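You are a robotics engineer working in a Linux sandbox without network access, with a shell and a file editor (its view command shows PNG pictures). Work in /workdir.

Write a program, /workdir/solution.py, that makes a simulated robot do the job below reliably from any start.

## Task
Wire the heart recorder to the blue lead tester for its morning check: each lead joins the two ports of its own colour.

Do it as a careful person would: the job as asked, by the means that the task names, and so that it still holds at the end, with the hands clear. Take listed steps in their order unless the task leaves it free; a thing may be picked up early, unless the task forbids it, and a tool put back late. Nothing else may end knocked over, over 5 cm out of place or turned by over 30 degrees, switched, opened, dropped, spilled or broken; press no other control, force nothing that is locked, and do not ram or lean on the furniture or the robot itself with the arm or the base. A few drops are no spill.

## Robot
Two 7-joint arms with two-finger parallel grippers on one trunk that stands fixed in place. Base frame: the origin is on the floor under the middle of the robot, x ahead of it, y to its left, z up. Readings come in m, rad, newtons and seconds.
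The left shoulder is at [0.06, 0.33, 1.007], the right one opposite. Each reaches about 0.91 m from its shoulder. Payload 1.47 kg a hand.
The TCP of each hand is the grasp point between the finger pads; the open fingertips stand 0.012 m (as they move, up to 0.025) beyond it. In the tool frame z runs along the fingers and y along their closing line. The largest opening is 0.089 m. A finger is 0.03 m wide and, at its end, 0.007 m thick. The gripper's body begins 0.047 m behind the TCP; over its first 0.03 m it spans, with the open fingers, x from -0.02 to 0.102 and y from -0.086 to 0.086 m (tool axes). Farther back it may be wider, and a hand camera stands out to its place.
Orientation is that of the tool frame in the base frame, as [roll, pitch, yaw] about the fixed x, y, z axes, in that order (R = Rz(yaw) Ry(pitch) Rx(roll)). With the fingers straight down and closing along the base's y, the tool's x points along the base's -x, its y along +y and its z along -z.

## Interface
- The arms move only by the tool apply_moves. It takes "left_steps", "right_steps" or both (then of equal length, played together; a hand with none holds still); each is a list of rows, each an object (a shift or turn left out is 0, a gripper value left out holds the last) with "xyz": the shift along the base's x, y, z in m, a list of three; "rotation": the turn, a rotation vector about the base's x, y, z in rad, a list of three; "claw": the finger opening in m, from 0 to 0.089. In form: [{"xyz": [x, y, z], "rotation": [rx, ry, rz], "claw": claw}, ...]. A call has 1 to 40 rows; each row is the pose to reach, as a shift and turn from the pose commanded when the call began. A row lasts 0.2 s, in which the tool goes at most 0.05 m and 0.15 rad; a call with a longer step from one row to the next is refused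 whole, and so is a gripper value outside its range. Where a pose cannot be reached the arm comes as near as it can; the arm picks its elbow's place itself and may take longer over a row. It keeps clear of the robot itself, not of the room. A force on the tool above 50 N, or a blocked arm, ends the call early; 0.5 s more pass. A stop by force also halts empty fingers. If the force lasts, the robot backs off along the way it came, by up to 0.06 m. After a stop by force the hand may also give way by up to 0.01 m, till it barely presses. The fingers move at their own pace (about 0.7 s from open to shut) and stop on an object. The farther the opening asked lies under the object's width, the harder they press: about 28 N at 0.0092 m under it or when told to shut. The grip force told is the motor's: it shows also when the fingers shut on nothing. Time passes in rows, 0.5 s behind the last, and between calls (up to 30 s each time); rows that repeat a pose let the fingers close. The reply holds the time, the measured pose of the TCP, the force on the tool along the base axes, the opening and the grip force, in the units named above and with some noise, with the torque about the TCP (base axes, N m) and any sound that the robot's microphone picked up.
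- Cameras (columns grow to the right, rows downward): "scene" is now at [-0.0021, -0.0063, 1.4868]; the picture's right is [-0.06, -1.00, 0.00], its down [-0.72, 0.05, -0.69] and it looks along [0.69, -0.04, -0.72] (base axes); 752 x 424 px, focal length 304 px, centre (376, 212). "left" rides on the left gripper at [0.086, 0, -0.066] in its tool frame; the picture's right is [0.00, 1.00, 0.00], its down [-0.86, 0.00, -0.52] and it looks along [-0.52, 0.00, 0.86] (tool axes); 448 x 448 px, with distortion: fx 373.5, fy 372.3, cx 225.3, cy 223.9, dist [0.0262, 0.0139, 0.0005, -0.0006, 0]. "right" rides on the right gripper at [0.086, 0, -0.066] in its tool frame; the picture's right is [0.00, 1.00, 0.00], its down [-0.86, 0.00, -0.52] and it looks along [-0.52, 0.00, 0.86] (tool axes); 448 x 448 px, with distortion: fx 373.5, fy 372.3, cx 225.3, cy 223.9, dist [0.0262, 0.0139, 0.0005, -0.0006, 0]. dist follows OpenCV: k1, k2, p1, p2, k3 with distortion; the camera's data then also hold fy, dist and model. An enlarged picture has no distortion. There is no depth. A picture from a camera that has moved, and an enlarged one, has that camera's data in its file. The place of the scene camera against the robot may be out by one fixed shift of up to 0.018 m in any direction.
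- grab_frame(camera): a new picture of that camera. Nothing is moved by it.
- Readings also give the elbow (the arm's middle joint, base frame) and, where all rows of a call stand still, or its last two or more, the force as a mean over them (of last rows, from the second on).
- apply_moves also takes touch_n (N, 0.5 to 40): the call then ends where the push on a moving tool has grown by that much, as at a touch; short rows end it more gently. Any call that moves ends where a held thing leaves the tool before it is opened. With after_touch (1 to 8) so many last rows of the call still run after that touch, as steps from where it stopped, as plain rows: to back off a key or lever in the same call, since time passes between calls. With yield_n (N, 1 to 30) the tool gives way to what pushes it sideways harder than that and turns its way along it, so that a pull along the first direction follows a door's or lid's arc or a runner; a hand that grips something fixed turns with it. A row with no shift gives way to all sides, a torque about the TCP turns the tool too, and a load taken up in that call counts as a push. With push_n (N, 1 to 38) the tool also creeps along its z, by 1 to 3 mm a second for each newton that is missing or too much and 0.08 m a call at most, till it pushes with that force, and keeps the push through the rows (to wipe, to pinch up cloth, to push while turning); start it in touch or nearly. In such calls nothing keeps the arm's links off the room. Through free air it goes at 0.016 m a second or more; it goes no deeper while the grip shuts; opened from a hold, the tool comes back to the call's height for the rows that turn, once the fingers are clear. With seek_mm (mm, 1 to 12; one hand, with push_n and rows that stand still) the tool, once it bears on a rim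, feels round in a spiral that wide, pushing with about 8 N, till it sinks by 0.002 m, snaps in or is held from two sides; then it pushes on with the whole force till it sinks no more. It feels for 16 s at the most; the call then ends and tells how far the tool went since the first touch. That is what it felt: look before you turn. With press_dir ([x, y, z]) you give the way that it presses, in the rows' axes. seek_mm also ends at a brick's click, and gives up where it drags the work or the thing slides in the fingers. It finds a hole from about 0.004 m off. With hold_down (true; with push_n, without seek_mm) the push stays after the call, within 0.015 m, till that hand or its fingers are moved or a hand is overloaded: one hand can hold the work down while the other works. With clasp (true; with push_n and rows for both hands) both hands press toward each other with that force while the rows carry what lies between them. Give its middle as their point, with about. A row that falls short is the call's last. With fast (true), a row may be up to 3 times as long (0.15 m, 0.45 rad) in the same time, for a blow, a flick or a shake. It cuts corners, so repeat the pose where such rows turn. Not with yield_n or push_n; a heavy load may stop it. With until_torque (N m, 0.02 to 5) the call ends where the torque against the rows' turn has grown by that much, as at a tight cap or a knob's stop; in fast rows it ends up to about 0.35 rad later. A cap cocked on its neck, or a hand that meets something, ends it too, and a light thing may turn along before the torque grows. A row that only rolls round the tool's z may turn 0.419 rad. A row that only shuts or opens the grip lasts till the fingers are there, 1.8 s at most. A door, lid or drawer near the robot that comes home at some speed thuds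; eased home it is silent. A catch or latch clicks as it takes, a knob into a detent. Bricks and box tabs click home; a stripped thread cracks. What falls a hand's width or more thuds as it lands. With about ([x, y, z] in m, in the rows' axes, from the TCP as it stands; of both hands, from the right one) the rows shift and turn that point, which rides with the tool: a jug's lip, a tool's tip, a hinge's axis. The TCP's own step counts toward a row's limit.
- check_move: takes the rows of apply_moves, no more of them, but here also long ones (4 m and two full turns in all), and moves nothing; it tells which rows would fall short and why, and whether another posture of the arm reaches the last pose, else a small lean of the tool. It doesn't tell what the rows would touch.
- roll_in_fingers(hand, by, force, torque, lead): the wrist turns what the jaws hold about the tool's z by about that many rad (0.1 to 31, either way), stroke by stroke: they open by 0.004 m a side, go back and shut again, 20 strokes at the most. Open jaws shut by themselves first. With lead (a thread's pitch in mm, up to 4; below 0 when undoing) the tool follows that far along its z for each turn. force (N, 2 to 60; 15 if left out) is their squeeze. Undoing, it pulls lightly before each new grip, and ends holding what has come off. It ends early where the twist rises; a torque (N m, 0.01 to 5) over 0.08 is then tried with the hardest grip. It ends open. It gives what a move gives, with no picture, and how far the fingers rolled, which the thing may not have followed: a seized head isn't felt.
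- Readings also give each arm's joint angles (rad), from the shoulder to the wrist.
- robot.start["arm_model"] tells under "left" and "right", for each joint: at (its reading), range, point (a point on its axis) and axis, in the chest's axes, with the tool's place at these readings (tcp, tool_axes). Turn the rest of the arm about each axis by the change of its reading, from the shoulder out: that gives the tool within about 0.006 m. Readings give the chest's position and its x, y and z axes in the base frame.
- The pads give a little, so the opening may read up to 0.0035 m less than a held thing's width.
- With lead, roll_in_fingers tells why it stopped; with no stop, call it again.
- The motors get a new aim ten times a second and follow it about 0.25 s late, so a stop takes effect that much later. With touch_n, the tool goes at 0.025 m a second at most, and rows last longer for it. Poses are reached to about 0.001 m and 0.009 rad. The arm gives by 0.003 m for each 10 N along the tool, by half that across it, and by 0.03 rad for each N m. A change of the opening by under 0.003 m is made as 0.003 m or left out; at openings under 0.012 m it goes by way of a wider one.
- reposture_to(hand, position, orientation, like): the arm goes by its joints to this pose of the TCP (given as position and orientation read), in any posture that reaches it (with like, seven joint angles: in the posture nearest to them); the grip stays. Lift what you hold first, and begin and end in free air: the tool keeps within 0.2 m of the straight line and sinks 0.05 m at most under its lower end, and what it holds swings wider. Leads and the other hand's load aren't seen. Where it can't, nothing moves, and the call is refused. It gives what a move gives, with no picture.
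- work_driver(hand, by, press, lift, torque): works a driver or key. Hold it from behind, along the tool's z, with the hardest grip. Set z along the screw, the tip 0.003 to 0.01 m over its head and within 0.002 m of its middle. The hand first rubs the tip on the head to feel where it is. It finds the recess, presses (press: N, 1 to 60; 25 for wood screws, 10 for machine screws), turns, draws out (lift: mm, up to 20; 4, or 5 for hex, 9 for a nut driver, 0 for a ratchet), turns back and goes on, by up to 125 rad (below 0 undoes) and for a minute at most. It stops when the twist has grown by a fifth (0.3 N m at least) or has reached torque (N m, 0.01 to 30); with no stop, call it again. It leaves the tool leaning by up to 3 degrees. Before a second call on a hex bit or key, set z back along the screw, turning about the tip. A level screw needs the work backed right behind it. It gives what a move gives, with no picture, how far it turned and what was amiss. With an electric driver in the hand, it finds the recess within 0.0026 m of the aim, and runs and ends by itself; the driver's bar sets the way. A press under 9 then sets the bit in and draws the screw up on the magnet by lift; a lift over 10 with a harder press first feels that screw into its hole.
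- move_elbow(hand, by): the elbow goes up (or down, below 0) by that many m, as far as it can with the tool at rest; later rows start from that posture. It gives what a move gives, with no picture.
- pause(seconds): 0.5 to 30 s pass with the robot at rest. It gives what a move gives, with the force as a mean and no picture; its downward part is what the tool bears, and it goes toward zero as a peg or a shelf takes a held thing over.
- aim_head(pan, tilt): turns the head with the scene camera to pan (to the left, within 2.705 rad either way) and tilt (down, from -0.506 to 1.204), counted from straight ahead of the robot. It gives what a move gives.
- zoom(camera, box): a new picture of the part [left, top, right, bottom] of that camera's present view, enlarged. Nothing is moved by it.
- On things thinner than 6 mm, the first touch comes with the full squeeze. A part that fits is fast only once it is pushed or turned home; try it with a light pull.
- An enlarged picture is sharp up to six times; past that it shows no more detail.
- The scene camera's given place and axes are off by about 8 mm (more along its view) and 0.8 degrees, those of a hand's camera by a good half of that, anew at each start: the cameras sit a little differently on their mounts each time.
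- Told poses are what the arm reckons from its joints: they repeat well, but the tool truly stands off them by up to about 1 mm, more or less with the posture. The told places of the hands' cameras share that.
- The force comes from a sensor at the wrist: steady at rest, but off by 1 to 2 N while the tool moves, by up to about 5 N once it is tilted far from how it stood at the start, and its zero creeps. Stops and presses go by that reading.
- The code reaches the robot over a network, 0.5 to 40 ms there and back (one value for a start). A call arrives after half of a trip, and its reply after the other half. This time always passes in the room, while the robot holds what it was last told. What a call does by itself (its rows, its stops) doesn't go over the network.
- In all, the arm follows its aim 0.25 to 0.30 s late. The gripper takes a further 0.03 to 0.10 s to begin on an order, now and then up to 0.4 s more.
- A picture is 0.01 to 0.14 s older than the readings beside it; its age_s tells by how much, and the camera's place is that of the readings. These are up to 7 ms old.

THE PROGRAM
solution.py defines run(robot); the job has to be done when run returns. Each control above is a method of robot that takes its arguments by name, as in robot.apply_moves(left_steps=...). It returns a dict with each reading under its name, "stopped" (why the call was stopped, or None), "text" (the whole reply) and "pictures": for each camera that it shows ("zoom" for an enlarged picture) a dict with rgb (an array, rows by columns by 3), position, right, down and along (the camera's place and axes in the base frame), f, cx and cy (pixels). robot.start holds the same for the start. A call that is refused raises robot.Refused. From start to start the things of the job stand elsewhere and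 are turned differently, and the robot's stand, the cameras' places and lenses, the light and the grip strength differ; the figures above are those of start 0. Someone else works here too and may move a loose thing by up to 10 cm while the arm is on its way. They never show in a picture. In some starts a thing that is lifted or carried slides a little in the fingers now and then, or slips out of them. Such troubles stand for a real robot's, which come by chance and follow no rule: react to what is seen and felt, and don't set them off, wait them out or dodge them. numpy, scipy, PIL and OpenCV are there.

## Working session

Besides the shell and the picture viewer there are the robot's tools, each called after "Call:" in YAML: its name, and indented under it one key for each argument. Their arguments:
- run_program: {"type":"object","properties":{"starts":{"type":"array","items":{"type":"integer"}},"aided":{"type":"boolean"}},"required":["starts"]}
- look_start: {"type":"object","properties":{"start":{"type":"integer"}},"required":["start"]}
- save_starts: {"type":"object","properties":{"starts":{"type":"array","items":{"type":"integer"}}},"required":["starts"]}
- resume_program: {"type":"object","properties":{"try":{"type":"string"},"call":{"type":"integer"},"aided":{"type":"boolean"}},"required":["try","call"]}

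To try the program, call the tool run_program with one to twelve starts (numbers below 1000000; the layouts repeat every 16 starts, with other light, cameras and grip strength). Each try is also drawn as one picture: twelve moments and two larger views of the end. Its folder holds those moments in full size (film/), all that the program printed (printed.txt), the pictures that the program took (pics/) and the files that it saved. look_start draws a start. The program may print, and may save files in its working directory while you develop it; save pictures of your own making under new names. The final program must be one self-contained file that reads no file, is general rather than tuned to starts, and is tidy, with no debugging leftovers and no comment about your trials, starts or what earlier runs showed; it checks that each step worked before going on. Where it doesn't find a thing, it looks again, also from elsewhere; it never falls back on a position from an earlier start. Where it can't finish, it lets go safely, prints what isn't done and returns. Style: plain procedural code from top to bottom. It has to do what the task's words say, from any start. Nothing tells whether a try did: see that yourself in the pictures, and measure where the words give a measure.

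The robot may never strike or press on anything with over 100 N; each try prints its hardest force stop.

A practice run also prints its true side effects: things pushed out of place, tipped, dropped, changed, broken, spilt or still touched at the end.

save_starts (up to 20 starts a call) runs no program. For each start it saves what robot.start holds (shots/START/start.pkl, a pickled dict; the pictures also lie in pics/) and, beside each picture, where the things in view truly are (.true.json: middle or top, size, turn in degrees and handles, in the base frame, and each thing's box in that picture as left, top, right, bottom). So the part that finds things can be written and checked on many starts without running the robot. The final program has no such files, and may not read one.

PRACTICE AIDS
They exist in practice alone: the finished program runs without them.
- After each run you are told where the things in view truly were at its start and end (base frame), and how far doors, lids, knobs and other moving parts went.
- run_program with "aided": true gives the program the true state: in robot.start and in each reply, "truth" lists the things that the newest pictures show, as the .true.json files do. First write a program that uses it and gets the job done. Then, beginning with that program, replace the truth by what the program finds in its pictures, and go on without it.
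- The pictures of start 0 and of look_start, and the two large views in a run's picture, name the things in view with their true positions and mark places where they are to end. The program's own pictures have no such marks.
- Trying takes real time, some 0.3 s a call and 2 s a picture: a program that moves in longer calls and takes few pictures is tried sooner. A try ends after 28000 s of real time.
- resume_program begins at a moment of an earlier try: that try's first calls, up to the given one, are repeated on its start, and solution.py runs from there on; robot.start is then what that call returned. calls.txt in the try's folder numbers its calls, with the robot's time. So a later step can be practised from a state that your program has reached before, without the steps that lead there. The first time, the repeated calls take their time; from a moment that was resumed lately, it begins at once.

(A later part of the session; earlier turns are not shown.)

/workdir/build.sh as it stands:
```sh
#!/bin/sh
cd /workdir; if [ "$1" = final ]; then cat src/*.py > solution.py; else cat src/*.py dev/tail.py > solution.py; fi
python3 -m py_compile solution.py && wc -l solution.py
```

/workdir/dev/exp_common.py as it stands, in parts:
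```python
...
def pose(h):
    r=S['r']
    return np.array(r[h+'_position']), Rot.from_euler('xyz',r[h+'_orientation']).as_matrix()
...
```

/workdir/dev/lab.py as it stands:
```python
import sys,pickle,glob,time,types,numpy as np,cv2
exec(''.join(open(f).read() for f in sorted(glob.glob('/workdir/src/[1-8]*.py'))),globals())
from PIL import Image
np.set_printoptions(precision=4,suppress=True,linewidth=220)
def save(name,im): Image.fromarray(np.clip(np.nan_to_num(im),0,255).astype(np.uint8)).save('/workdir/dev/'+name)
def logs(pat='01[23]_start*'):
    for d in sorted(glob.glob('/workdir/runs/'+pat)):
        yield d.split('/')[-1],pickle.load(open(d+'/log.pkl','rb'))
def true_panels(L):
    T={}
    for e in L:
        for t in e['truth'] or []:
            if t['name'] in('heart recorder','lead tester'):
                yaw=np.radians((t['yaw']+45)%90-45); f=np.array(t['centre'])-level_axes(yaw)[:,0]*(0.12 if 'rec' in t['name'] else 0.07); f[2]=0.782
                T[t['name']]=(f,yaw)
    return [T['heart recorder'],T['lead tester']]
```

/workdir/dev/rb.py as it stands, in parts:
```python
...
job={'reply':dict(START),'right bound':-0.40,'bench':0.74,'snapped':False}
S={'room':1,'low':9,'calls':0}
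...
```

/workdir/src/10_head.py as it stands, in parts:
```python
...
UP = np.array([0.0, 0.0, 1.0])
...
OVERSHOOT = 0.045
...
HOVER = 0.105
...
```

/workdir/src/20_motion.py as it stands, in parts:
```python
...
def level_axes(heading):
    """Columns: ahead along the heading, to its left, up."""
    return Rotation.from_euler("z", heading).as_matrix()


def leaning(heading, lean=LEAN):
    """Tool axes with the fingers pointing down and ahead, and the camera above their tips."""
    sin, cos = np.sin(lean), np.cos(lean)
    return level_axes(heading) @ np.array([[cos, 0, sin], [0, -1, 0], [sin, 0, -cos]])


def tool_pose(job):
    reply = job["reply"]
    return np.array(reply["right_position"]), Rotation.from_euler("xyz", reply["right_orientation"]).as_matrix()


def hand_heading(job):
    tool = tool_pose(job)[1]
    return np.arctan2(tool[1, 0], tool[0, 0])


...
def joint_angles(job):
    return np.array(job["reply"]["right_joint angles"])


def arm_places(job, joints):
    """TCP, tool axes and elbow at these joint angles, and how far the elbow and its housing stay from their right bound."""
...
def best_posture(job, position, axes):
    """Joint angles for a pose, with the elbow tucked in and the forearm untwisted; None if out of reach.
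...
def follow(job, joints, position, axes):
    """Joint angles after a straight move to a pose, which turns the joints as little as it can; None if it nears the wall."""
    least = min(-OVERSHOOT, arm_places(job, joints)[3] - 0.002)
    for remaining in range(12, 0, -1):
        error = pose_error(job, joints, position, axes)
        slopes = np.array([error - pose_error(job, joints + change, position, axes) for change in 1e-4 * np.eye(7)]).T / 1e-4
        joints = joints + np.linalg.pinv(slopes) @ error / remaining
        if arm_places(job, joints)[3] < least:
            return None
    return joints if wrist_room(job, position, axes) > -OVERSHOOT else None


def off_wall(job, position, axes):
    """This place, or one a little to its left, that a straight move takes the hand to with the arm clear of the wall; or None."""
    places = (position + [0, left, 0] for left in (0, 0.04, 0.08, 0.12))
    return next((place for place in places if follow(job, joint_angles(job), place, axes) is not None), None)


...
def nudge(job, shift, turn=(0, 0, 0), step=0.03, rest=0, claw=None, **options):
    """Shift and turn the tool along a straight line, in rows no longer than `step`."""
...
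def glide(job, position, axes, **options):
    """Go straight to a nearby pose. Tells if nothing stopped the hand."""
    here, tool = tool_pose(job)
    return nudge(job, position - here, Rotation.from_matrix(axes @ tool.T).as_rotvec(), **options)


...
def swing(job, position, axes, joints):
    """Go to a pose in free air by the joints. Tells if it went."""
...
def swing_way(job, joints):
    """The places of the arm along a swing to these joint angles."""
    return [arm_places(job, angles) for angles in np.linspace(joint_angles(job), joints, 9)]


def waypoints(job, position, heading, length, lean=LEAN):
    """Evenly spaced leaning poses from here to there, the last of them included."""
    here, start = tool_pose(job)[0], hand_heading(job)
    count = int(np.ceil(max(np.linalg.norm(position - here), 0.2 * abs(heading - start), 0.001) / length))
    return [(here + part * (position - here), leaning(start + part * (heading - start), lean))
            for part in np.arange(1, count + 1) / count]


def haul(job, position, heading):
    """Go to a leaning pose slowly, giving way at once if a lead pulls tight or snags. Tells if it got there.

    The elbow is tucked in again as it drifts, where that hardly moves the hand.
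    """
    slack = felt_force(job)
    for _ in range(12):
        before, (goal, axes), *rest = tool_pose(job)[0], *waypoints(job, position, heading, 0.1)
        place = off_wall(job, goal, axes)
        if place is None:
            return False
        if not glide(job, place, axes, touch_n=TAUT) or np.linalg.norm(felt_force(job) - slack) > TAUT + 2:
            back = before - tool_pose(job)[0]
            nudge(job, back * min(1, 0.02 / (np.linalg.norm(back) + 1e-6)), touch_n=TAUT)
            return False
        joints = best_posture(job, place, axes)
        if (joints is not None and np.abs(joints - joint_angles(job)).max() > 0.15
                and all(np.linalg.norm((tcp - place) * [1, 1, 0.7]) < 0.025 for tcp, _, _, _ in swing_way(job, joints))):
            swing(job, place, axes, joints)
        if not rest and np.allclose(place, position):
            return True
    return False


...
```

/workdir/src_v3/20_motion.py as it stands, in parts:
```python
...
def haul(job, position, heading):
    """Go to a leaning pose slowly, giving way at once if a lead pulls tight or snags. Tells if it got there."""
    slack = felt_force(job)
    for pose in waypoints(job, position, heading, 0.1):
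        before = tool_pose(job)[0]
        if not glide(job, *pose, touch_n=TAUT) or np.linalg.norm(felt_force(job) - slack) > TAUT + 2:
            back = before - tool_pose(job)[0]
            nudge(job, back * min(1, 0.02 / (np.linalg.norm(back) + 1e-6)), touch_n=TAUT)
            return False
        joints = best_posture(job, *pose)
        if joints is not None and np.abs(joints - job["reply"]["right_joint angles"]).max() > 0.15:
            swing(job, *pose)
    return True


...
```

```bash
cd /workdir; python3 - <<'EOF'
p='/workdir/src/20_motion.py'; s=open(p).read()
s=s.replace('''    """Joint angles after a straight move to a pose, which turns the joints as little as it can; None if it nears the wall."""
    least = min(-OVERSHOOT, arm_places(job, joints)[3] - 0.002)
''','''    """Joint angles after a straight move to a pose, which turns the joints as little as it can.

    None if the arm would near the wall or a joint would whirl.
    """
    least = min(-OVERSHOOT, arm_places(job, joints)[3] - 0.002)
''')
s=s.replace('''        joints = joints + np.linalg.pinv(slopes) @ error / remaining
        if arm_places(job, joints)[3] < least:
''','''        turns = np.linalg.pinv(slopes) @ error / remaining
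        joints = joints + turns
        if arm_places(job, joints)[3] < least or np.abs(turns).max() > 0.3:
''')
s=s.replace('''def waypoints(''','''def tuck_elbow(job, position, axes):
    """Bring the arm back to its best posture, in swings so small that the hand hardly leaves its pose."""
    best = best_posture(job, position, axes)
    for _ in range(6):
        if best is None or np.abs(best - joint_angles(job)).max() < 0.15:
            return
        for part in (1, 0.5, 0.25):
            joints = follow(job, joint_angles(job) + part * (best - joint_angles(job)), position, axes)
            if joints is not None and all(np.linalg.norm(tcp - position) < 0.025 and room > -OVERSHOOT - 0.01
                                          for tcp, _, _, room in swing_way(job, joints)):
                break
        else:
            return
        if not swing(job, position, axes, joints):
            return


def waypoints(''')
a=s.index('        joints = best_posture(job, place, axes)\n'); b=s.index('        if not rest and np.allclose')
s=s[:a]+'        tuck_elbow(job, place, axes)\n'+s[b:]
s=s.replace('''    """Go to a leaning pose slowly, giving way at once if a lead pulls tight or snags. Tells if it got there.

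    The elbow is tucked in again as it drifts, where that hardly moves the hand.
    """
''','''    """Go to a leaning pose slowly, giving way at once if a lead pulls tight or snags. Tells if it got there."""
''')
open(p,'w').write(s)
EOF
./build.sh; cd dev; python3 d7.py 0 > o1.txt & python3 d7.py 1 > o2.txt; wait; cat o1.txt o2.txt
```

```text
1339 solution.py
no hover [ 0.5651 -0.2135  0.769 ] -0.3302075511824807 0.36979244881751927 0.6981317007977318
no hover [ 0.5809 -0.2982  0.769 ] -0.023149802120391083 -0.723149802120391 0.6981317007977318
328 rejected 28 haul ok 0.9573170731707317 rise ok 0.9878048780487805 calls 4.140243902439025 6.463414634146342
[[ -0.052  -0.011   0.102   1.      1.      5.      4.      0.603  -0.057  41.616  40.      0.541  -0.031   1.282]
 [ -0.048  -0.005   0.102   1.      1.      5.      7.      0.672  -0.114  39.594  40.      0.549   0.085 -33.596]
 [ -0.046   0.091   0.102   0.      1.      5.      4.      0.577  -0.203 -16.038  40.      0.615  -0.119  68.363]
 [ -0.046  -0.012   0.105   1.      1.      3.     10.      0.629  -0.248   1.68   40.      0.58   -0.083  72.996]
 [ -0.046   0.112   0.102   1.      1.      4.     12.      0.642  -0.367 -59.108  60.      0.638  -0.174  61.213]
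 [ -0.045  -0.03    0.102   0.      1.      3.      0.      0.591  -0.141  24.215  40.      0.636  -0.015 -27.067]
 [ -0.045   0.036   0.102   0.      1.      2.      4.      0.521  -0.145 -11.714  40.      0.552  -0.019  68.505]
 [ -0.044  -0.003   0.105   1.      1.      2.      3.      0.7    -0.233   5.01   40.      0.632  -0.075  38.526]]
[[  0.091   0.134   0.096   1.      1.      3.      2.      0.575  -0.115 -38.911  40.      0.548  -0.191 -65.125]
 [ -0.004  -0.002   0.096   1.      1.      3.     18.      0.524  -0.01  111.695  60.      0.589  -0.017 -34.885]
 [  0.036   0.036   0.096   1.      1.      3.      3.      0.6    -0.252 -51.08   40.      0.601  -0.107 -28.179]
 [  0.046   0.046   0.096   1.      1.      4.      4.      0.548  -0.395 -68.223  40.      0.652  -0.343 -82.559]
 [ -0.04   -0.024   0.096   1.      1.      8.     14.      0.587  -0.176 -24.7    40.      0.628  -0.109  71.993]
 [ -0.011  -0.002   0.096   1.      1.      3.      4.      0.615   0.004  71.743  40.      0.636  -0.012  40.21 ]]
[[  -0.046    0.091    0.102    0.       1.       5.       4.       0.577   -0.203  -16.038   40.       0.615   -0.119   68.363]
 [  -0.045   -0.03     0.102    0.       1.       3.       0.       0.591   -0.141   24.215   40.       0.636   -0.015  -27.067]
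 [  -0.045    0.036    0.102    0.       1.       2.       4.       0.521   -0.145  -11.714   40.       0.552   -0.019   68.505]
 [  -0.041   -0.003    0.102    0.       1.       3.      18.       0.614    0.022   27.62    40.       0.636   -0.194   34.023]
 [  -0.04     0.133    0.102    0.       1.       3.      84.       0.615   -0.108 -105.252   40.       0.573   -0.291  -79.782]
 [  -0.038   -0.003    0.102    0.       1.       3.      84.       0.673   -0.199 -103.587   40.       0.522   -0.335  -92.891]
 [  -0.038   -0.031    0.102    0.       1.       7.      13.       0.594   -0.079    5.776   60.       0.646   -0.167   26.549]
 [  -0.031    0.108    0.102    0.       1.       5.      16.       0.658   -0.174  -58.806   60.       0.553   -0.043   51.127]
 [  -0.03     0.134    0.102    0.       1.       2.      10.       0.533   -0.006  -94.477   40.       0.642   -0.133   80.381]
 [  -0.03     0.098    0.102    0.       1.       4.       4.       0.626   -0.32   -30.807   40.       0.589   -0.094   97.105]
 [  -0.029    0.036    0.102    0.       1.       2.       5.       0.566   -0.213  -51.047   40.       0.654   -0.152   60.278]
 [  -0.029   -0.003    0.101    1.       0.       3.      15.       0.56    -0.057   66.198   40.       0.547   -0.304    1.164]]
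no hover [ 0.6053 -0.1945  0.769 ] 0.2893200923737944 1.57 0.6981317007977318
no hover [ 0.6733 -0.0537  0.769 ] -0.9733370977493983 1.57 1.0471975511965976
330 rejected 30 haul ok 0.9696969696969697 rise ok 0.9848484848484849 calls 3.9212121212121214 6.4393939393939394
[[ -0.048  -0.003   0.102   0.      1.      3.     15.      0.644  -0.066 -14.796  40.      0.659  -0.156  30.676]
 [ -0.045  -0.01    0.102   1.      1.      5.      2.      0.673  -0.127  27.585  40.      0.657  -0.055  29.327]
 [ -0.045  -0.012   0.102   1.      1.     16.     12.      0.615  -0.04  -63.353  40.      0.658  -0.048  93.608]
 [ -0.045  -0.045   0.102   1.      1.      8.      4.      0.584  -0.065  52.046  60.      0.528   0.093  10.994]
 [ -0.045  -0.045   0.102   1.      1.      6.      4.      0.576  -0.154  17.007  40.      0.601  -0.321 -20.985]
 [ -0.044  -0.003   0.102   1.      1.      6.     12.      0.698   0.106  -9.226  40.      0.574  -0.04   93.478]
 [ -0.044   0.036   0.102   0.      1.      3.     15.      0.693  -0.247 -40.613  40.      0.555  -0.093  52.341]
 [ -0.044  -0.005   0.102   1.      1.      4.      4.      0.629  -0.05   45.71   40.      0.537  -0.062  -5.826]]
[[ -0.032   0.014   0.096   1.      1.      5.      2.      0.545   0.131  43.842  60.      0.57    0.094  60.866]
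 [  0.036   0.036   0.096   1.      1.      3.      2.      0.571  -0.062 -47.462  40.      0.589  -0.22  -66.897]
 [ -0.033  -0.003   0.096   1.      1.      3.     10.      0.616  -0.03   99.343  60.      0.523  -0.119  35.842]
 [ -0.025  -0.025   0.096   1.      1.     10.      2.      0.587  -0.09  -83.185  40.      0.625  -0.032 -37.756]
 [ -0.027  -0.007   0.097   1.      1.      5.     17.      0.637  -0.016 108.64   40.      0.525  -0.122   1.543]
 [ -0.004  -0.004   0.097   1.      1.      4.     12.      0.577   0.12  105.822  40.      0.559  -0.019 -55.175]]
[[  -0.048   -0.003    0.102    0.       1.       3.      15.       0.644   -0.066  -14.796   40.       0.659   -0.156   30.676]
 [  -0.044    0.036    0.102    0.       1.       3.      15.       0.693   -0.247  -40.613   40.       0.555   -0.093   52.341]
 [  -0.044    0.036    0.102    0.       1.       3.      21.       0.676   -0.228 -108.46    40.       0.53    -0.2      0.008]
 [  -0.044   -0.016    0.105    0.       1.       4.       0.       0.635   -0.169   17.852   40.       0.626   -0.306  -95.899]
 [  -0.04     0.134    0.1      0.       1.       2.      15.       0.647    0.084  -25.796   60.       0.632   -0.123   35.573]
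 [  -0.034   -0.017    0.105    0.       1.       3.      13.       0.623   -0.167   16.484   40.       0.593   -0.085   41.871]
 [  -0.034    0.111    0.102    0.       1.       3.      13.       0.701   -0.235  -36.011   60.       0.639   -0.2     20.334]
 [  -0.031    0.036    0.101    0.       1.       2.      10.       0.546   -0.208  -15.798   60.       0.616   -0.019   97.362]
 [  -0.023   -0.023    0.102    0.       1.       7.      14.       0.534   -0.066   -4.011   60.       0.607   -0.089  -92.984]
 [  -0.02    -0.003    0.102    1.       0.       3.      13.       0.565   -0.109  106.893   40.       0.598   -0.185    5.843]
 [  -0.01    -0.01     0.101    1.       0.       3.       8.       0.539   -0.109   22.453   40.       0.644   -0.036  -77.309]
 [  -0.008   -0.008    0.101    1.       0.       5.      10.       0.632   -0.027   38.149   60.       0.559    0.016  -88.589]]
```

```bash
cd /workdir/dev; cat > d8.py <<'EOF'
from rb import *
import rb
_put=rb.put
def put(j):
    p,T,e,r=arm_places(job,j); b=best_posture(job,p,T)
    if S['calls']<16: print('   ',sys._getframe(1).f_code.co_name[:5],p.round(3),round(np.degrees(np.arctan2(T[1,0],T[0,0]))),j.round(2),'room %.3f min %.3f'%(r,S['room']),None if b is None else b.round(2))
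    return _put(j)
rb.put=put
for c in eval(sys.argv[1]):
    print(c); p=np.r_[c[:2],0.769]; h=np.radians(c[2]); S['room']=1; S['calls']=0
    job['reply']=put(best_posture(job,p+HOVER*UP,leaning(h,np.radians(c[3]))))
    nudge(job,-HOVER*UP); nudge(job,-0.016*level_axes(h)[:,0]); nudge(job,0.06*UP); print(haul(job,np.r_[c[4:6],0.829],np.radians(c[6])))
    here,tool=tool_pose(job); pl=off_wall(job,np.r_[here[:2],0.769],tool); S['calls']=8
    if pl is not None: glide(job,pl,tool)
    nudge(job,0.008*UP-0.025*tool_pose(job)[1][:,2]); print(haul(job,np.r_[tool_pose(job)[0][:2],0.93],hand_heading(job)))
EOF
python3 d8.py "[[0.615,-0.108,-105.252,40,0.573,-0.291,-79.782],[0.56,-0.057,66.198,40,0.547,-0.304,1.164],[0.565,-0.109,106.893,40,0.598,-0.185,5.843],[0.539,-0.109,22.453,40,0.644,-0.036,-77.309],[0.632,-0.027,38.149,60,0.559,0.016,-88.589]]"
```

```text
[0.615, -0.108, -105.252, 40, 0.573, -0.291, -79.782]
    <modu [ 0.615 -0.108  0.874] -105 [ 0.67  1.14 -0.27  0.64 -0.26  1.88  2.31] room 0.133 min 1.000 [ 0.67  1.14 -0.27  0.64 -0.26  1.88  2.31]
    apply [ 0.615 -0.108  0.769] -105 [ 0.67  1.23 -0.25  0.76 -0.24  1.68  2.39] room 0.139 min 0.134 [ 0.66  1.23 -0.24  0.76 -0.25  1.68  2.4 ]
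    apply [ 0.616 -0.094  0.769] -105 [ 0.66  1.35 -0.29  0.54 -0.19  1.78  2.37] room 0.142 min 0.130 [ 0.65  1.35 -0.22  0.53 -0.25  1.79  2.39]
    apply [ 0.616 -0.094  0.829] -105 [ 0.66  1.3  -0.3   0.46 -0.2   1.9   2.32] room 0.139 min 0.130 [ 0.64  1.3  -0.23  0.45 -0.26  1.91  2.34]
    apply [ 0.602 -0.08   0.829] -97 [ 0.77  1.06 -0.28  0.92 -0.28  1.65  2.3 ] room 0.156 min 0.130 [ 0.7   1.04 -0.13  0.92 -0.39  1.67  2.35]
    repos [ 0.602 -0.08   0.829] -97 [ 0.7   1.04 -0.13  0.92 -0.39  1.67  2.35] room 0.144 min 0.130 [ 0.7   1.04 -0.13  0.92 -0.39  1.67  2.35]
    apply [ 0.592 -0.15   0.829] -91 [ 0.65  0.76 -0.14  1.42 -0.49  1.39  2.32] room 0.104 min 0.104 [ 0.86  0.8  -0.43  1.43 -0.3   1.33  2.21]
    repos [ 0.592 -0.15   0.829] -91 [ 0.86  0.8  -0.43  1.43 -0.3   1.33  2.21] room 0.138 min 0.104 [ 0.86  0.8  -0.43  1.43 -0.3   1.33  2.21]
    apply [ 0.583 -0.221  0.829] -85 [ 0.85  0.63 -0.48  1.76 -0.42  1.11  2.16] room 0.104 min 0.104 [ 0.96  0.67 -0.62  1.76 -0.33  1.08  2.09]
    apply [ 0.573 -0.291  0.829] -80 [ 0.82  0.49 -0.55  2.   -0.57  0.91  2.11] room 0.067 min 0.067 [ 1.08  0.6  -0.84  2.01 -0.35  0.83  1.96]
    repos [ 0.573 -0.291  0.829] -80 [ 1.08  0.6  -0.84  2.01 -0.35  0.83  1.96] room 0.116 min 0.067 [ 1.08  0.6  -0.84  2.01 -0.35  0.83  1.96]
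True
    apply [ 0.573 -0.291  0.769] -80 [ 1.02  0.73 -0.77  2.01 -0.3   0.72  2.  ] room 0.140 min 0.067 [ 0.98  0.71 -0.73  2.01 -0.35  0.73  2.03]
    apply [ 0.57  -0.275  0.796] -80 [ 1.07  0.68 -0.79  2.   -0.31  0.8   2.  ] room 0.135 min 0.067 [ 1.04  0.66 -0.76  2.   -0.35  0.81  2.02]
    apply [ 0.57  -0.275  0.863] -80 [ 1.13  0.53 -0.86  1.99 -0.37  0.93  1.95] room 0.106 min 0.067 [ 1.16  0.55 -0.89  1.99 -0.34  0.93  1.94]
    apply [ 0.57  -0.275  0.93 ] -80 [ 1.19  0.41 -0.92  1.93 -0.42  1.08  1.91] room 0.078 min 0.067 [ 1.28  0.47 -1.04  1.93 -0.34  1.06  1.85]
True
[0.56, -0.057, 66.198, 40, 0.547, -0.304, 1.164]
    <modu [ 0.56  -0.057  0.874] 66 [ 0.27  0.26  0.17  2.16  1.19  0.44 -1.77] room -0.002 min 1.000 [ 0.27  0.26  0.17  2.16  1.19  0.44 -1.77]
    apply [ 0.56  -0.057  0.769] 66 [ 0.22  0.52  0.24  2.08  1.53  0.34 -2.19] room 0.011 min -0.001 [-0.19  0.63  0.7   2.1   1.28  0.11 -2.09]
    apply [ 0.554 -0.072  0.769] 66 [ 0.2   0.49  0.24  2.12  1.54  0.36 -2.22] room 0.004 min -0.001 None
    apply [ 0.554 -0.072  0.829] 66 [ 0.22  0.33  0.21  2.18  1.35  0.4  -1.98] room -0.002 min -0.002 [ 0.03  0.35  0.41  2.19  1.28  0.34 -1.95]
    apply [ 0.551 -0.149  0.829] 45 [ 0.18  0.24  0.2   2.3   1.76  0.22 -2.11] room -0.014 min -0.014 None
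    apply [ 0.549 -0.227  0.829] 23 [ 0.22  0.21  0.07  2.3   2.3   0.08 -2.4 ] room -0.022 min -0.022 [ 0.59  0.34 -0.66  2.52 -0.93 -0.56  0.65]
    repos [ 0.549 -0.227  0.829] 23 [ 0.46  0.21 -0.18  2.32  2.23  0.12 -2.3 ] room -0.008 min -0.022 [ 0.59  0.34 -0.66  2.52 -0.93 -0.56  0.65]
    repos [ 0.549 -0.227  0.829] 23 [ 0.6   0.21 -0.31  2.33  2.2   0.14 -2.25] room -0.000 min -0.022 [ 0.59  0.34 -0.66  2.52 -0.93 -0.56  0.65]
    repos [ 0.549 -0.227  0.829] 23 [ 0.68  0.21 -0.39  2.33  2.19  0.16 -2.22] room 0.005 min -0.022 [ 0.59  0.34 -0.66  2.52 -0.93 -0.56  0.65]
    repos [ 0.549 -0.227  0.829] 23 [ 0.73  0.22 -0.44  2.34  2.18  0.17 -2.2 ] room 0.008 min -0.022 [ 0.59  0.34 -0.66  2.52 -0.93 -0.56  0.65]
    repos [ 0.549 -0.227  0.829] 23 [ 0.76  0.22 -0.48  2.34  2.17  0.17 -2.19] room 0.010 min -0.022 [ 0.59  0.34 -0.66  2.52 -0.93 -0.56  0.65]
    repos [ 0.549 -0.227  0.829] 23 [ 0.78  0.22 -0.5   2.34  2.17  0.18 -2.18] room 0.011 min -0.022 [ 0.59  0.34 -0.66  2.52 -0.93 -0.56  0.65]
    apply [ 0.547 -0.304  0.829] 1 [ 0.88  0.27 -0.72  2.3   2.6   0.06 -2.37] room 0.017 min -0.022 [ 0.72  0.28 -0.75  2.67 -0.38 -0.47  0.43]
    repos [ 0.547 -0.304  0.829] 1 [ 1.19  0.36 -0.99  2.35  2.36  0.14 -2.02] room 0.057 min -0.022 [ 0.72  0.28 -0.75  2.67 -0.38 -0.47  0.43]
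    repos [ 0.547 -0.304  0.829] 1 [ 1.32  0.44 -1.12  2.39  2.26  0.21 -1.85] room 0.086 min -0.022 [ 0.72  0.28 -0.75  2.67 -0.38 -0.47  0.43]
    repos [ 0.547 -0.304  0.829] 1 [ 1.38  0.48 -1.17  2.4   2.22  0.24 -1.78] room 0.101 min -0.022 [ 0.72  0.28 -0.75  2.67 -0.38 -0.47  0.43]
True
    apply [ 0.547 -0.304  0.769] 1 [ 1.31  0.75 -1.09  2.39  2.41  0.45 -1.79] room 0.174 min -0.022 [ 0.4   0.48 -0.38  2.63 -0.17 -0.65  0.28]
    apply [ 0.531 -0.304  0.796] 1 [ 1.41  0.63 -1.18  2.45  2.35  0.38 -1.81] room 0.147 min -0.022 [ 0.53  0.36 -0.52  2.71 -0.22 -0.6   0.31]
    apply [ 0.531 -0.304  0.863] 1 [ 1.59  0.31 -1.35  2.45  2.12  0.11 -1.76] room 0.054 min -0.022 [ 1.3   0.19 -1.38  2.71 -0.6  -0.38  0.6 ]
    repos [ 0.531 -0.304  0.863] 1 [ 1.62  0.34 -1.38  2.46  2.09  0.13 -1.71] room 0.064 min -0.022 [ 1.3   0.19 -1.38  2.71 -0.6  -0.38  0.6 ]
    repos [ 0.531 -0.304  0.863] 1 [ 1.62  0.34 -1.39  2.46  2.08  0.13 -1.7 ] room 0.065 min -0.022 [ 1.3   0.19 -1.38  2.71 -0.6  -0.38  0.6 ]
    repos [ 0.531 -0.304  0.863] 1 [ 1.62  0.34 -1.39  2.46  2.08  0.13 -1.7 ] room 0.065 min -0.022 [ 1.3   0.19 -1.38  2.71 -0.6  -0.38  0.6 ]
    repos [ 0.531 -0.304  0.863] 1 [ 1.62  0.34 -1.39  2.46  2.08  0.13 -1.7 ] room 0.065 min -0.022 [ 1.3   0.19 -1.38  2.71 -0.6  -0.38  0.6 ]
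    repos [ 0.531 -0.304  0.863] 1 [ 1.62  0.34 -1.39  2.46  2.08  0.13 -1.7 ] room 0.065 min -0.022 [ 1.3   0.19 -1.38  2.71 -0.6  -0.38  0.6 ]
False
[0.565, -0.109, 106.893, 40, 0.598, -0.185, 5.843]
    <modu [ 0.565 -0.109  0.874] 107 [ 0.36  0.46 -0.23  1.8   0.87  1.19 -2.19] room -0.002 min 1.000 [ 0.36  0.46 -0.23  1.8   0.87  1.19 -2.19]
    apply [ 0.565 -0.109  0.769] 107 [ 0.34  0.66 -0.19  1.8   0.98  1.06 -2.35] room 0.013 min -0.000 [ 0.26  0.65 -0.09  1.81  0.92  1.02 -2.32]
    apply [ 0.57  -0.124  0.769] 107 [ 0.32  0.67 -0.2   1.79  0.97  1.08 -2.36] room 0.007 min -0.000 [ 0.27  0.66 -0.14  1.79  0.93  1.06 -2.35]
    apply [ 0.57  -0.124  0.829] 107 [ 0.33  0.55 -0.23  1.8   0.91  1.15 -2.27] room 0.000 min -0.000 [ 0.32  0.55 -0.21  1.8   0.9   1.15 -2.27]
    apply [ 0.577 -0.139  0.829] 82 [ 0.38  0.41 -0.24  2.05  1.15  0.84 -2.13] room -0.004 min -0.004 [ 0.4   0.41 -0.26  2.05  1.16  0.85 -2.13]
    apply [ 0.584 -0.155  0.829] 56 [ 0.45  0.32 -0.21  2.19  1.47  0.51 -2.02] room 0.001 min -0.004 None
    apply [ 0.591 -0.17   0.829] 31 [ 0.54  0.33 -0.18  2.18  1.92  0.17 -2.02] room 0.020 min -0.004 [ 0.43  0.45 -0.44  2.25 -1.2  -0.51  0.87]
    repos [ 0.591 -0.17   0.829] 31 [ 0.35  0.33  0.03  2.16  1.94  0.11 -2.08] room 0.004 min -0.004 [ 0.43  0.45 -0.44  2.25 -1.2  -0.51  0.87]
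    repos [ 0.591 -0.17   0.829] 31 [ 0.19  0.34  0.2   2.15  1.97  0.06 -2.14] room -0.009 min -0.009 [ 0.43  0.45 -0.44  2.25 -1.2  -0.51  0.87]
    repos [ 0.591 -0.17   0.829] 31 [ 0.06  0.35  0.33  2.13  2.01  0.03 -2.21] room -0.020 min -0.020 [ 0.43  0.45 -0.44  2.25 -1.2  -0.51  0.87]
    apply [ 0.598 -0.185  0.829] 6 [ 0.79  0.46 -0.44  1.97  2.81 -0.09 -2.48] room 0.062 min -0.020 [ 0.78  0.39 -0.49  2.43 -0.01 -0.32  0.29]
    repos [ 0.598 -0.185  0.829] 6 [ 1.01  0.49 -0.6   2.07  2.27 -0.02 -1.82] room 0.097 min -0.020 [ 0.78  0.39 -0.49  2.43 -0.01 -0.32  0.29]
    repos [ 0.598 -0.185  0.829] 6 [ 1.18  0.54 -0.76  2.12  2.1   0.05 -1.58] room 0.122 min -0.020 [ 0.78  0.39 -0.49  2.43 -0.01 -0.32  0.29]
    repos [ 0.598 -0.185  0.829] 6 [ 1.23  0.56 -0.81  2.13  2.07  0.08 -1.52] room 0.131 min -0.020 [ 0.78  0.39 -0.49  2.43 -0.01 -0.32  0.29]
    repos [ 0.598 -0.185  0.829] 6 [ 1.24  0.57 -0.83  2.14  2.06  0.09 -1.5 ] room 0.135 min -0.020 [ 0.78  0.39 -0.49  2.43 -0.01 -0.32  0.29]
    repos [ 0.598 -0.185  0.829] 6 [ 1.25  0.57 -0.84  2.14  2.05  0.09 -1.49] room 0.136 min -0.020 [ 0.78  0.39 -0.49  2.43 -0.01 -0.32  0.29]
True
    apply [ 0.598 -0.185  0.769] 6 [ 1.27  0.8  -0.88  2.1   2.3   0.24 -1.6 ] room 0.194 min -0.020 [ 0.67  0.58 -0.37  2.39  0.01 -0.47  0.31]
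    apply [ 0.582 -0.187  0.796] 6 [ 1.33  0.68 -0.91  2.17  2.26  0.19 -1.61] room 0.171 min -0.020 [ 0.76  0.47 -0.45  2.47  0.   -0.43  0.31]
    apply [ 0.582 -0.187  0.863] 6 [ 1.24  0.4  -0.78  2.21  1.89 -0.03 -1.42] room 0.092 min -0.020 [ 1.01  0.27 -0.71  2.5  -0.01 -0.24  0.28]
    repos [ 0.582 -0.187  0.863] 6 [ 1.22  0.39 -0.76  2.2   1.91 -0.04 -1.44] room 0.089 min -0.020 [ 1.01  0.27 -0.71  2.5  -0.01 -0.24  0.28]
    repos [ 0.582 -0.187  0.863] 6 [ 1.21  0.39 -0.75  2.2   1.91 -0.04 -1.45] room 0.088 min -0.020 [ 1.01  0.27 -0.71  2.5  -0.01 -0.24  0.28]
    repos [ 0.582 -0.187  0.863] 6 [ 1.21  0.39 -0.75  2.2   1.91 -0.04 -1.45] room 0.088 min -0.020 [ 1.01  0.27 -0.71  2.5  -0.01 -0.24  0.28]
    repos [ 0.582 -0.187  0.863] 6 [ 1.21  0.39 -0.75  2.2   1.91 -0.04 -1.45] room 0.088 min -0.020 [ 1.01  0.27 -0.71  2.5  -0.01 -0.24  0.28]
    repos [ 0.582 -0.187  0.863] 6 [ 1.21  0.39 -0.75  2.2   1.91 -0.04 -1.45] room 0.088 min -0.020 [ 1.01  0.27 -0.71  2.5  -0.01 -0.24  0.28]
False
[0.539, -0.109, 22.453, 40, 0.644, -0.036, -77.309]
    <modu [ 0.539 -0.109  0.874] 22 [ 0.76  0.15 -0.33  2.55 -0.04 -0.25  0.1 ] room 0.008 min 1.000 [ 0.76  0.15 -0.33  2.55 -0.04 -0.25  0.1 ]
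    apply [ 0.539 -0.109  0.769] 22 [ 0.65  0.52 -0.23  2.5  -0.1  -0.56  0.2 ] room 0.063 min 0.013 [ 0.65  0.52 -0.23  2.5  -0.1  -0.56  0.2 ]
    apply [ 0.524 -0.115  0.769] 22 [ 0.66  0.5  -0.24  2.55 -0.08 -0.6   0.19] room 0.062 min 0.013 [ 0.67  0.5  -0.25  2.55 -0.09 -0.6   0.2 ]
    apply [ 0.524 -0.115  0.829] 22 [ 0.7   0.27 -0.28  2.6  -0.07 -0.42  0.14] room 0.028 min 0.013 [ 0.72  0.27 -0.29  2.6  -0.08 -0.42  0.15]
    apply [ 0.554 -0.095  0.829] -2 [ 1.53  0.6  -0.87  2.35  0.81 -0.12  0.08] room 0.179 min 0.013 [ 1.53  0.57 -1.02  2.41 -0.1  -0.14  0.87]
    repos [ 0.554 -0.095  0.829] -2 [ 1.53  0.57 -1.02  2.41 -0.1  -0.14  0.87] room 0.157 min 0.013 [ 1.53  0.57 -1.02  2.41 -0.1  -0.14  0.87]
    apply [ 0.584 -0.076  0.829] -27 [ 1.6   0.82 -1.07  2.1   0.1   0.33  1.18] room 0.230 min 0.013 [ 1.3   0.57 -0.77  2.06 -0.64  0.41  1.71]
    repos [ 0.584 -0.076  0.829] -27 [ 1.3   0.57 -0.77  2.06 -0.64  0.41  1.71] room 0.148 min 0.013 [ 1.3   0.57 -0.77  2.06 -0.64  0.41  1.71]
    apply [ 0.614 -0.056  0.829] -52 [ 1.18  0.8  -0.66  1.62 -0.32  0.89  1.8 ] room 0.191 min 0.013 [ 0.93  0.71 -0.33  1.6  -0.6   0.97  1.96]
    repos [ 0.614 -0.056  0.829] -52 [ 0.93  0.71 -0.33  1.6  -0.6   0.97  1.96] room 0.147 min 0.013 [ 0.93  0.71 -0.33  1.6  -0.6   0.97  1.96]
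    apply [ 0.644 -0.036  0.829] -77 [ 0.81  1.16 -0.32  0.77 -0.34  1.54  2.05] room 0.175 min 0.013 [ 0.69  1.14 -0.    0.75 -0.61  1.6   2.13]
    repos [ 0.644 -0.036  0.829] -77 [ 0.69  1.15 -0.    0.75 -0.61  1.6   2.13] room 0.156 min 0.013 [ 0.69  1.14 -0.    0.75 -0.61  1.6   2.13]
True
    apply [ 0.644 -0.036  0.769] -77 [ 0.68  1.24 -0.    0.75 -0.61  1.52  2.18] room 0.158 min 0.013 [ 0.67  1.24  0.02  0.75 -0.63  1.53  2.18]
    apply [ 0.64  -0.02   0.796] -77 [ 0.71  1.27 -0.01  0.61 -0.6   1.62  2.14] room 0.167 min 0.013 [ 0.71  1.27  0.    0.61 -0.61  1.62  2.14]
    apply [ 0.64  -0.02   0.863] -77 [ 0.72  1.23 -0.02  0.5  -0.6   1.75  2.06] room 0.169 min 0.013 [ 0.74  1.23 -0.1   0.51 -0.53  1.73  2.05]
False
[0.632, -0.027, 38.149, 60, 0.559, 0.016, -88.589]
    <modu [ 0.632 -0.027  0.874] 38 [ 0.36  0.59 -0.02  2.16 -0.46 -0.69  0.21] room 0.024 min 1.000 [ 0.36  0.59 -0.02  2.16 -0.46 -0.69  0.21]
    apply [ 0.632 -0.027  0.769] 38 [ 0.4   0.9  -0.05  2.04 -0.36 -0.87  0.12] room 0.053 min 0.028 [ 0.49  0.91 -0.16  2.03 -0.39 -0.9   0.23]
    apply [ 0.619 -0.037  0.769] 38 [ 0.4   0.88 -0.05  2.1  -0.36 -0.91  0.11] room 0.051 min 0.028 [ 0.49  0.89 -0.17  2.09 -0.39 -0.94  0.21]
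    apply [ 0.619 -0.037  0.829] 38 [ 0.38  0.7  -0.05  2.19 -0.41 -0.82  0.15] room 0.036 min 0.028 [ 0.45  0.7  -0.13  2.18 -0.43 -0.83  0.22]
    apply [ 0.607 -0.026  0.829] 13 [ 1.09  0.58 -0.5   2.14  0.4  -0.15  0.1 ] room 0.139 min 0.028 [ 1.08  0.57 -0.56  2.16  0.01 -0.16  0.45]
    repos [ 0.607 -0.026  0.829] 13 [ 1.08  0.57 -0.56  2.16  0.01 -0.16  0.45] room 0.131 min 0.028 [ 1.08  0.57 -0.56  2.16  0.01 -0.16  0.45]
    apply [ 0.595 -0.016  0.829] -13 [ 1.56  0.84 -0.99  2.03  0.27  0.21  0.86] room 0.238 min 0.028 [ 1.21  0.59 -0.66  1.99 -0.73  0.29  1.59]
    repos [ 0.595 -0.016  0.829] -13 [ 1.21  0.59 -0.66  1.99 -0.73  0.29  1.59] room 0.149 min 0.028 [ 1.21  0.59 -0.66  1.99 -0.73  0.29  1.59]
    apply [ 0.583 -0.005  0.829] -38 [ 1.25  0.71 -0.61  1.75 -0.47  0.74  1.78] room 0.188 min 0.028 [ 1.02  0.64 -0.32  1.73 -0.71  0.83  1.92]
    repos [ 0.583 -0.005  0.829] -38 [ 1.02  0.64 -0.32  1.73 -0.71  0.83  1.92] room 0.154 min 0.028 [ 1.02  0.64 -0.32  1.73 -0.71  0.83  1.92]
    apply [0.571 0.005 0.829] -63 [ 1.02  0.84 -0.31  1.35 -0.45  1.25  2.09] room 0.191 min 0.028 [ 0.77  0.82  0.05  1.33 -0.71  1.35  2.21]
    repos [0.571 0.005 0.829] -63 [ 0.77  0.82  0.05  1.33 -0.71  1.35  2.21] room 0.161 min 0.028 [ 0.77  0.82  0.05  1.33 -0.71  1.35  2.21]
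    apply [0.559 0.016 0.829] -89 [ 0.8   1.16  0.01  0.7  -0.5   1.79  2.37] room 0.192 min 0.028 [ 0.73  1.17  0.23  0.69 -0.67  1.83  2.42]
    repos [0.559 0.016 0.829] -89 [ 0.73  1.17  0.23  0.68 -0.67  1.83  2.42] room 0.188 min 0.028 [ 0.73  1.17  0.23  0.69 -0.67  1.83  2.42]
True
    apply [0.559 0.016 0.769] -89 [ 0.72  1.25  0.23  0.71 -0.68  1.75  2.47] room 0.187 min 0.028 [ 0.71  1.25  0.25  0.71 -0.7   1.75  2.48]
    apply [0.55  0.014 0.795] -90 [ 0.77  1.17  0.09  0.77 -0.53  1.74  2.46] room 0.188 min 0.028 [ 0.7   1.19  0.28  0.76 -0.69  1.79  2.5 ]
    apply [0.55  0.014 0.862] -90 [ 0.78  1.1   0.08  0.71 -0.54  1.86  2.4 ] room 0.189 min 0.028 [ 0.73  1.11  0.23  0.7  -0.65  1.89  2.43]
    apply [0.547 0.013 0.928] -90 [ 0.93  1.13 -0.41  0.53 -0.18  1.98  2.2 ] room 0.201 min 0.028 [ 0.82  1.11  0.    0.51 -0.5   2.02  2.29]
True
```

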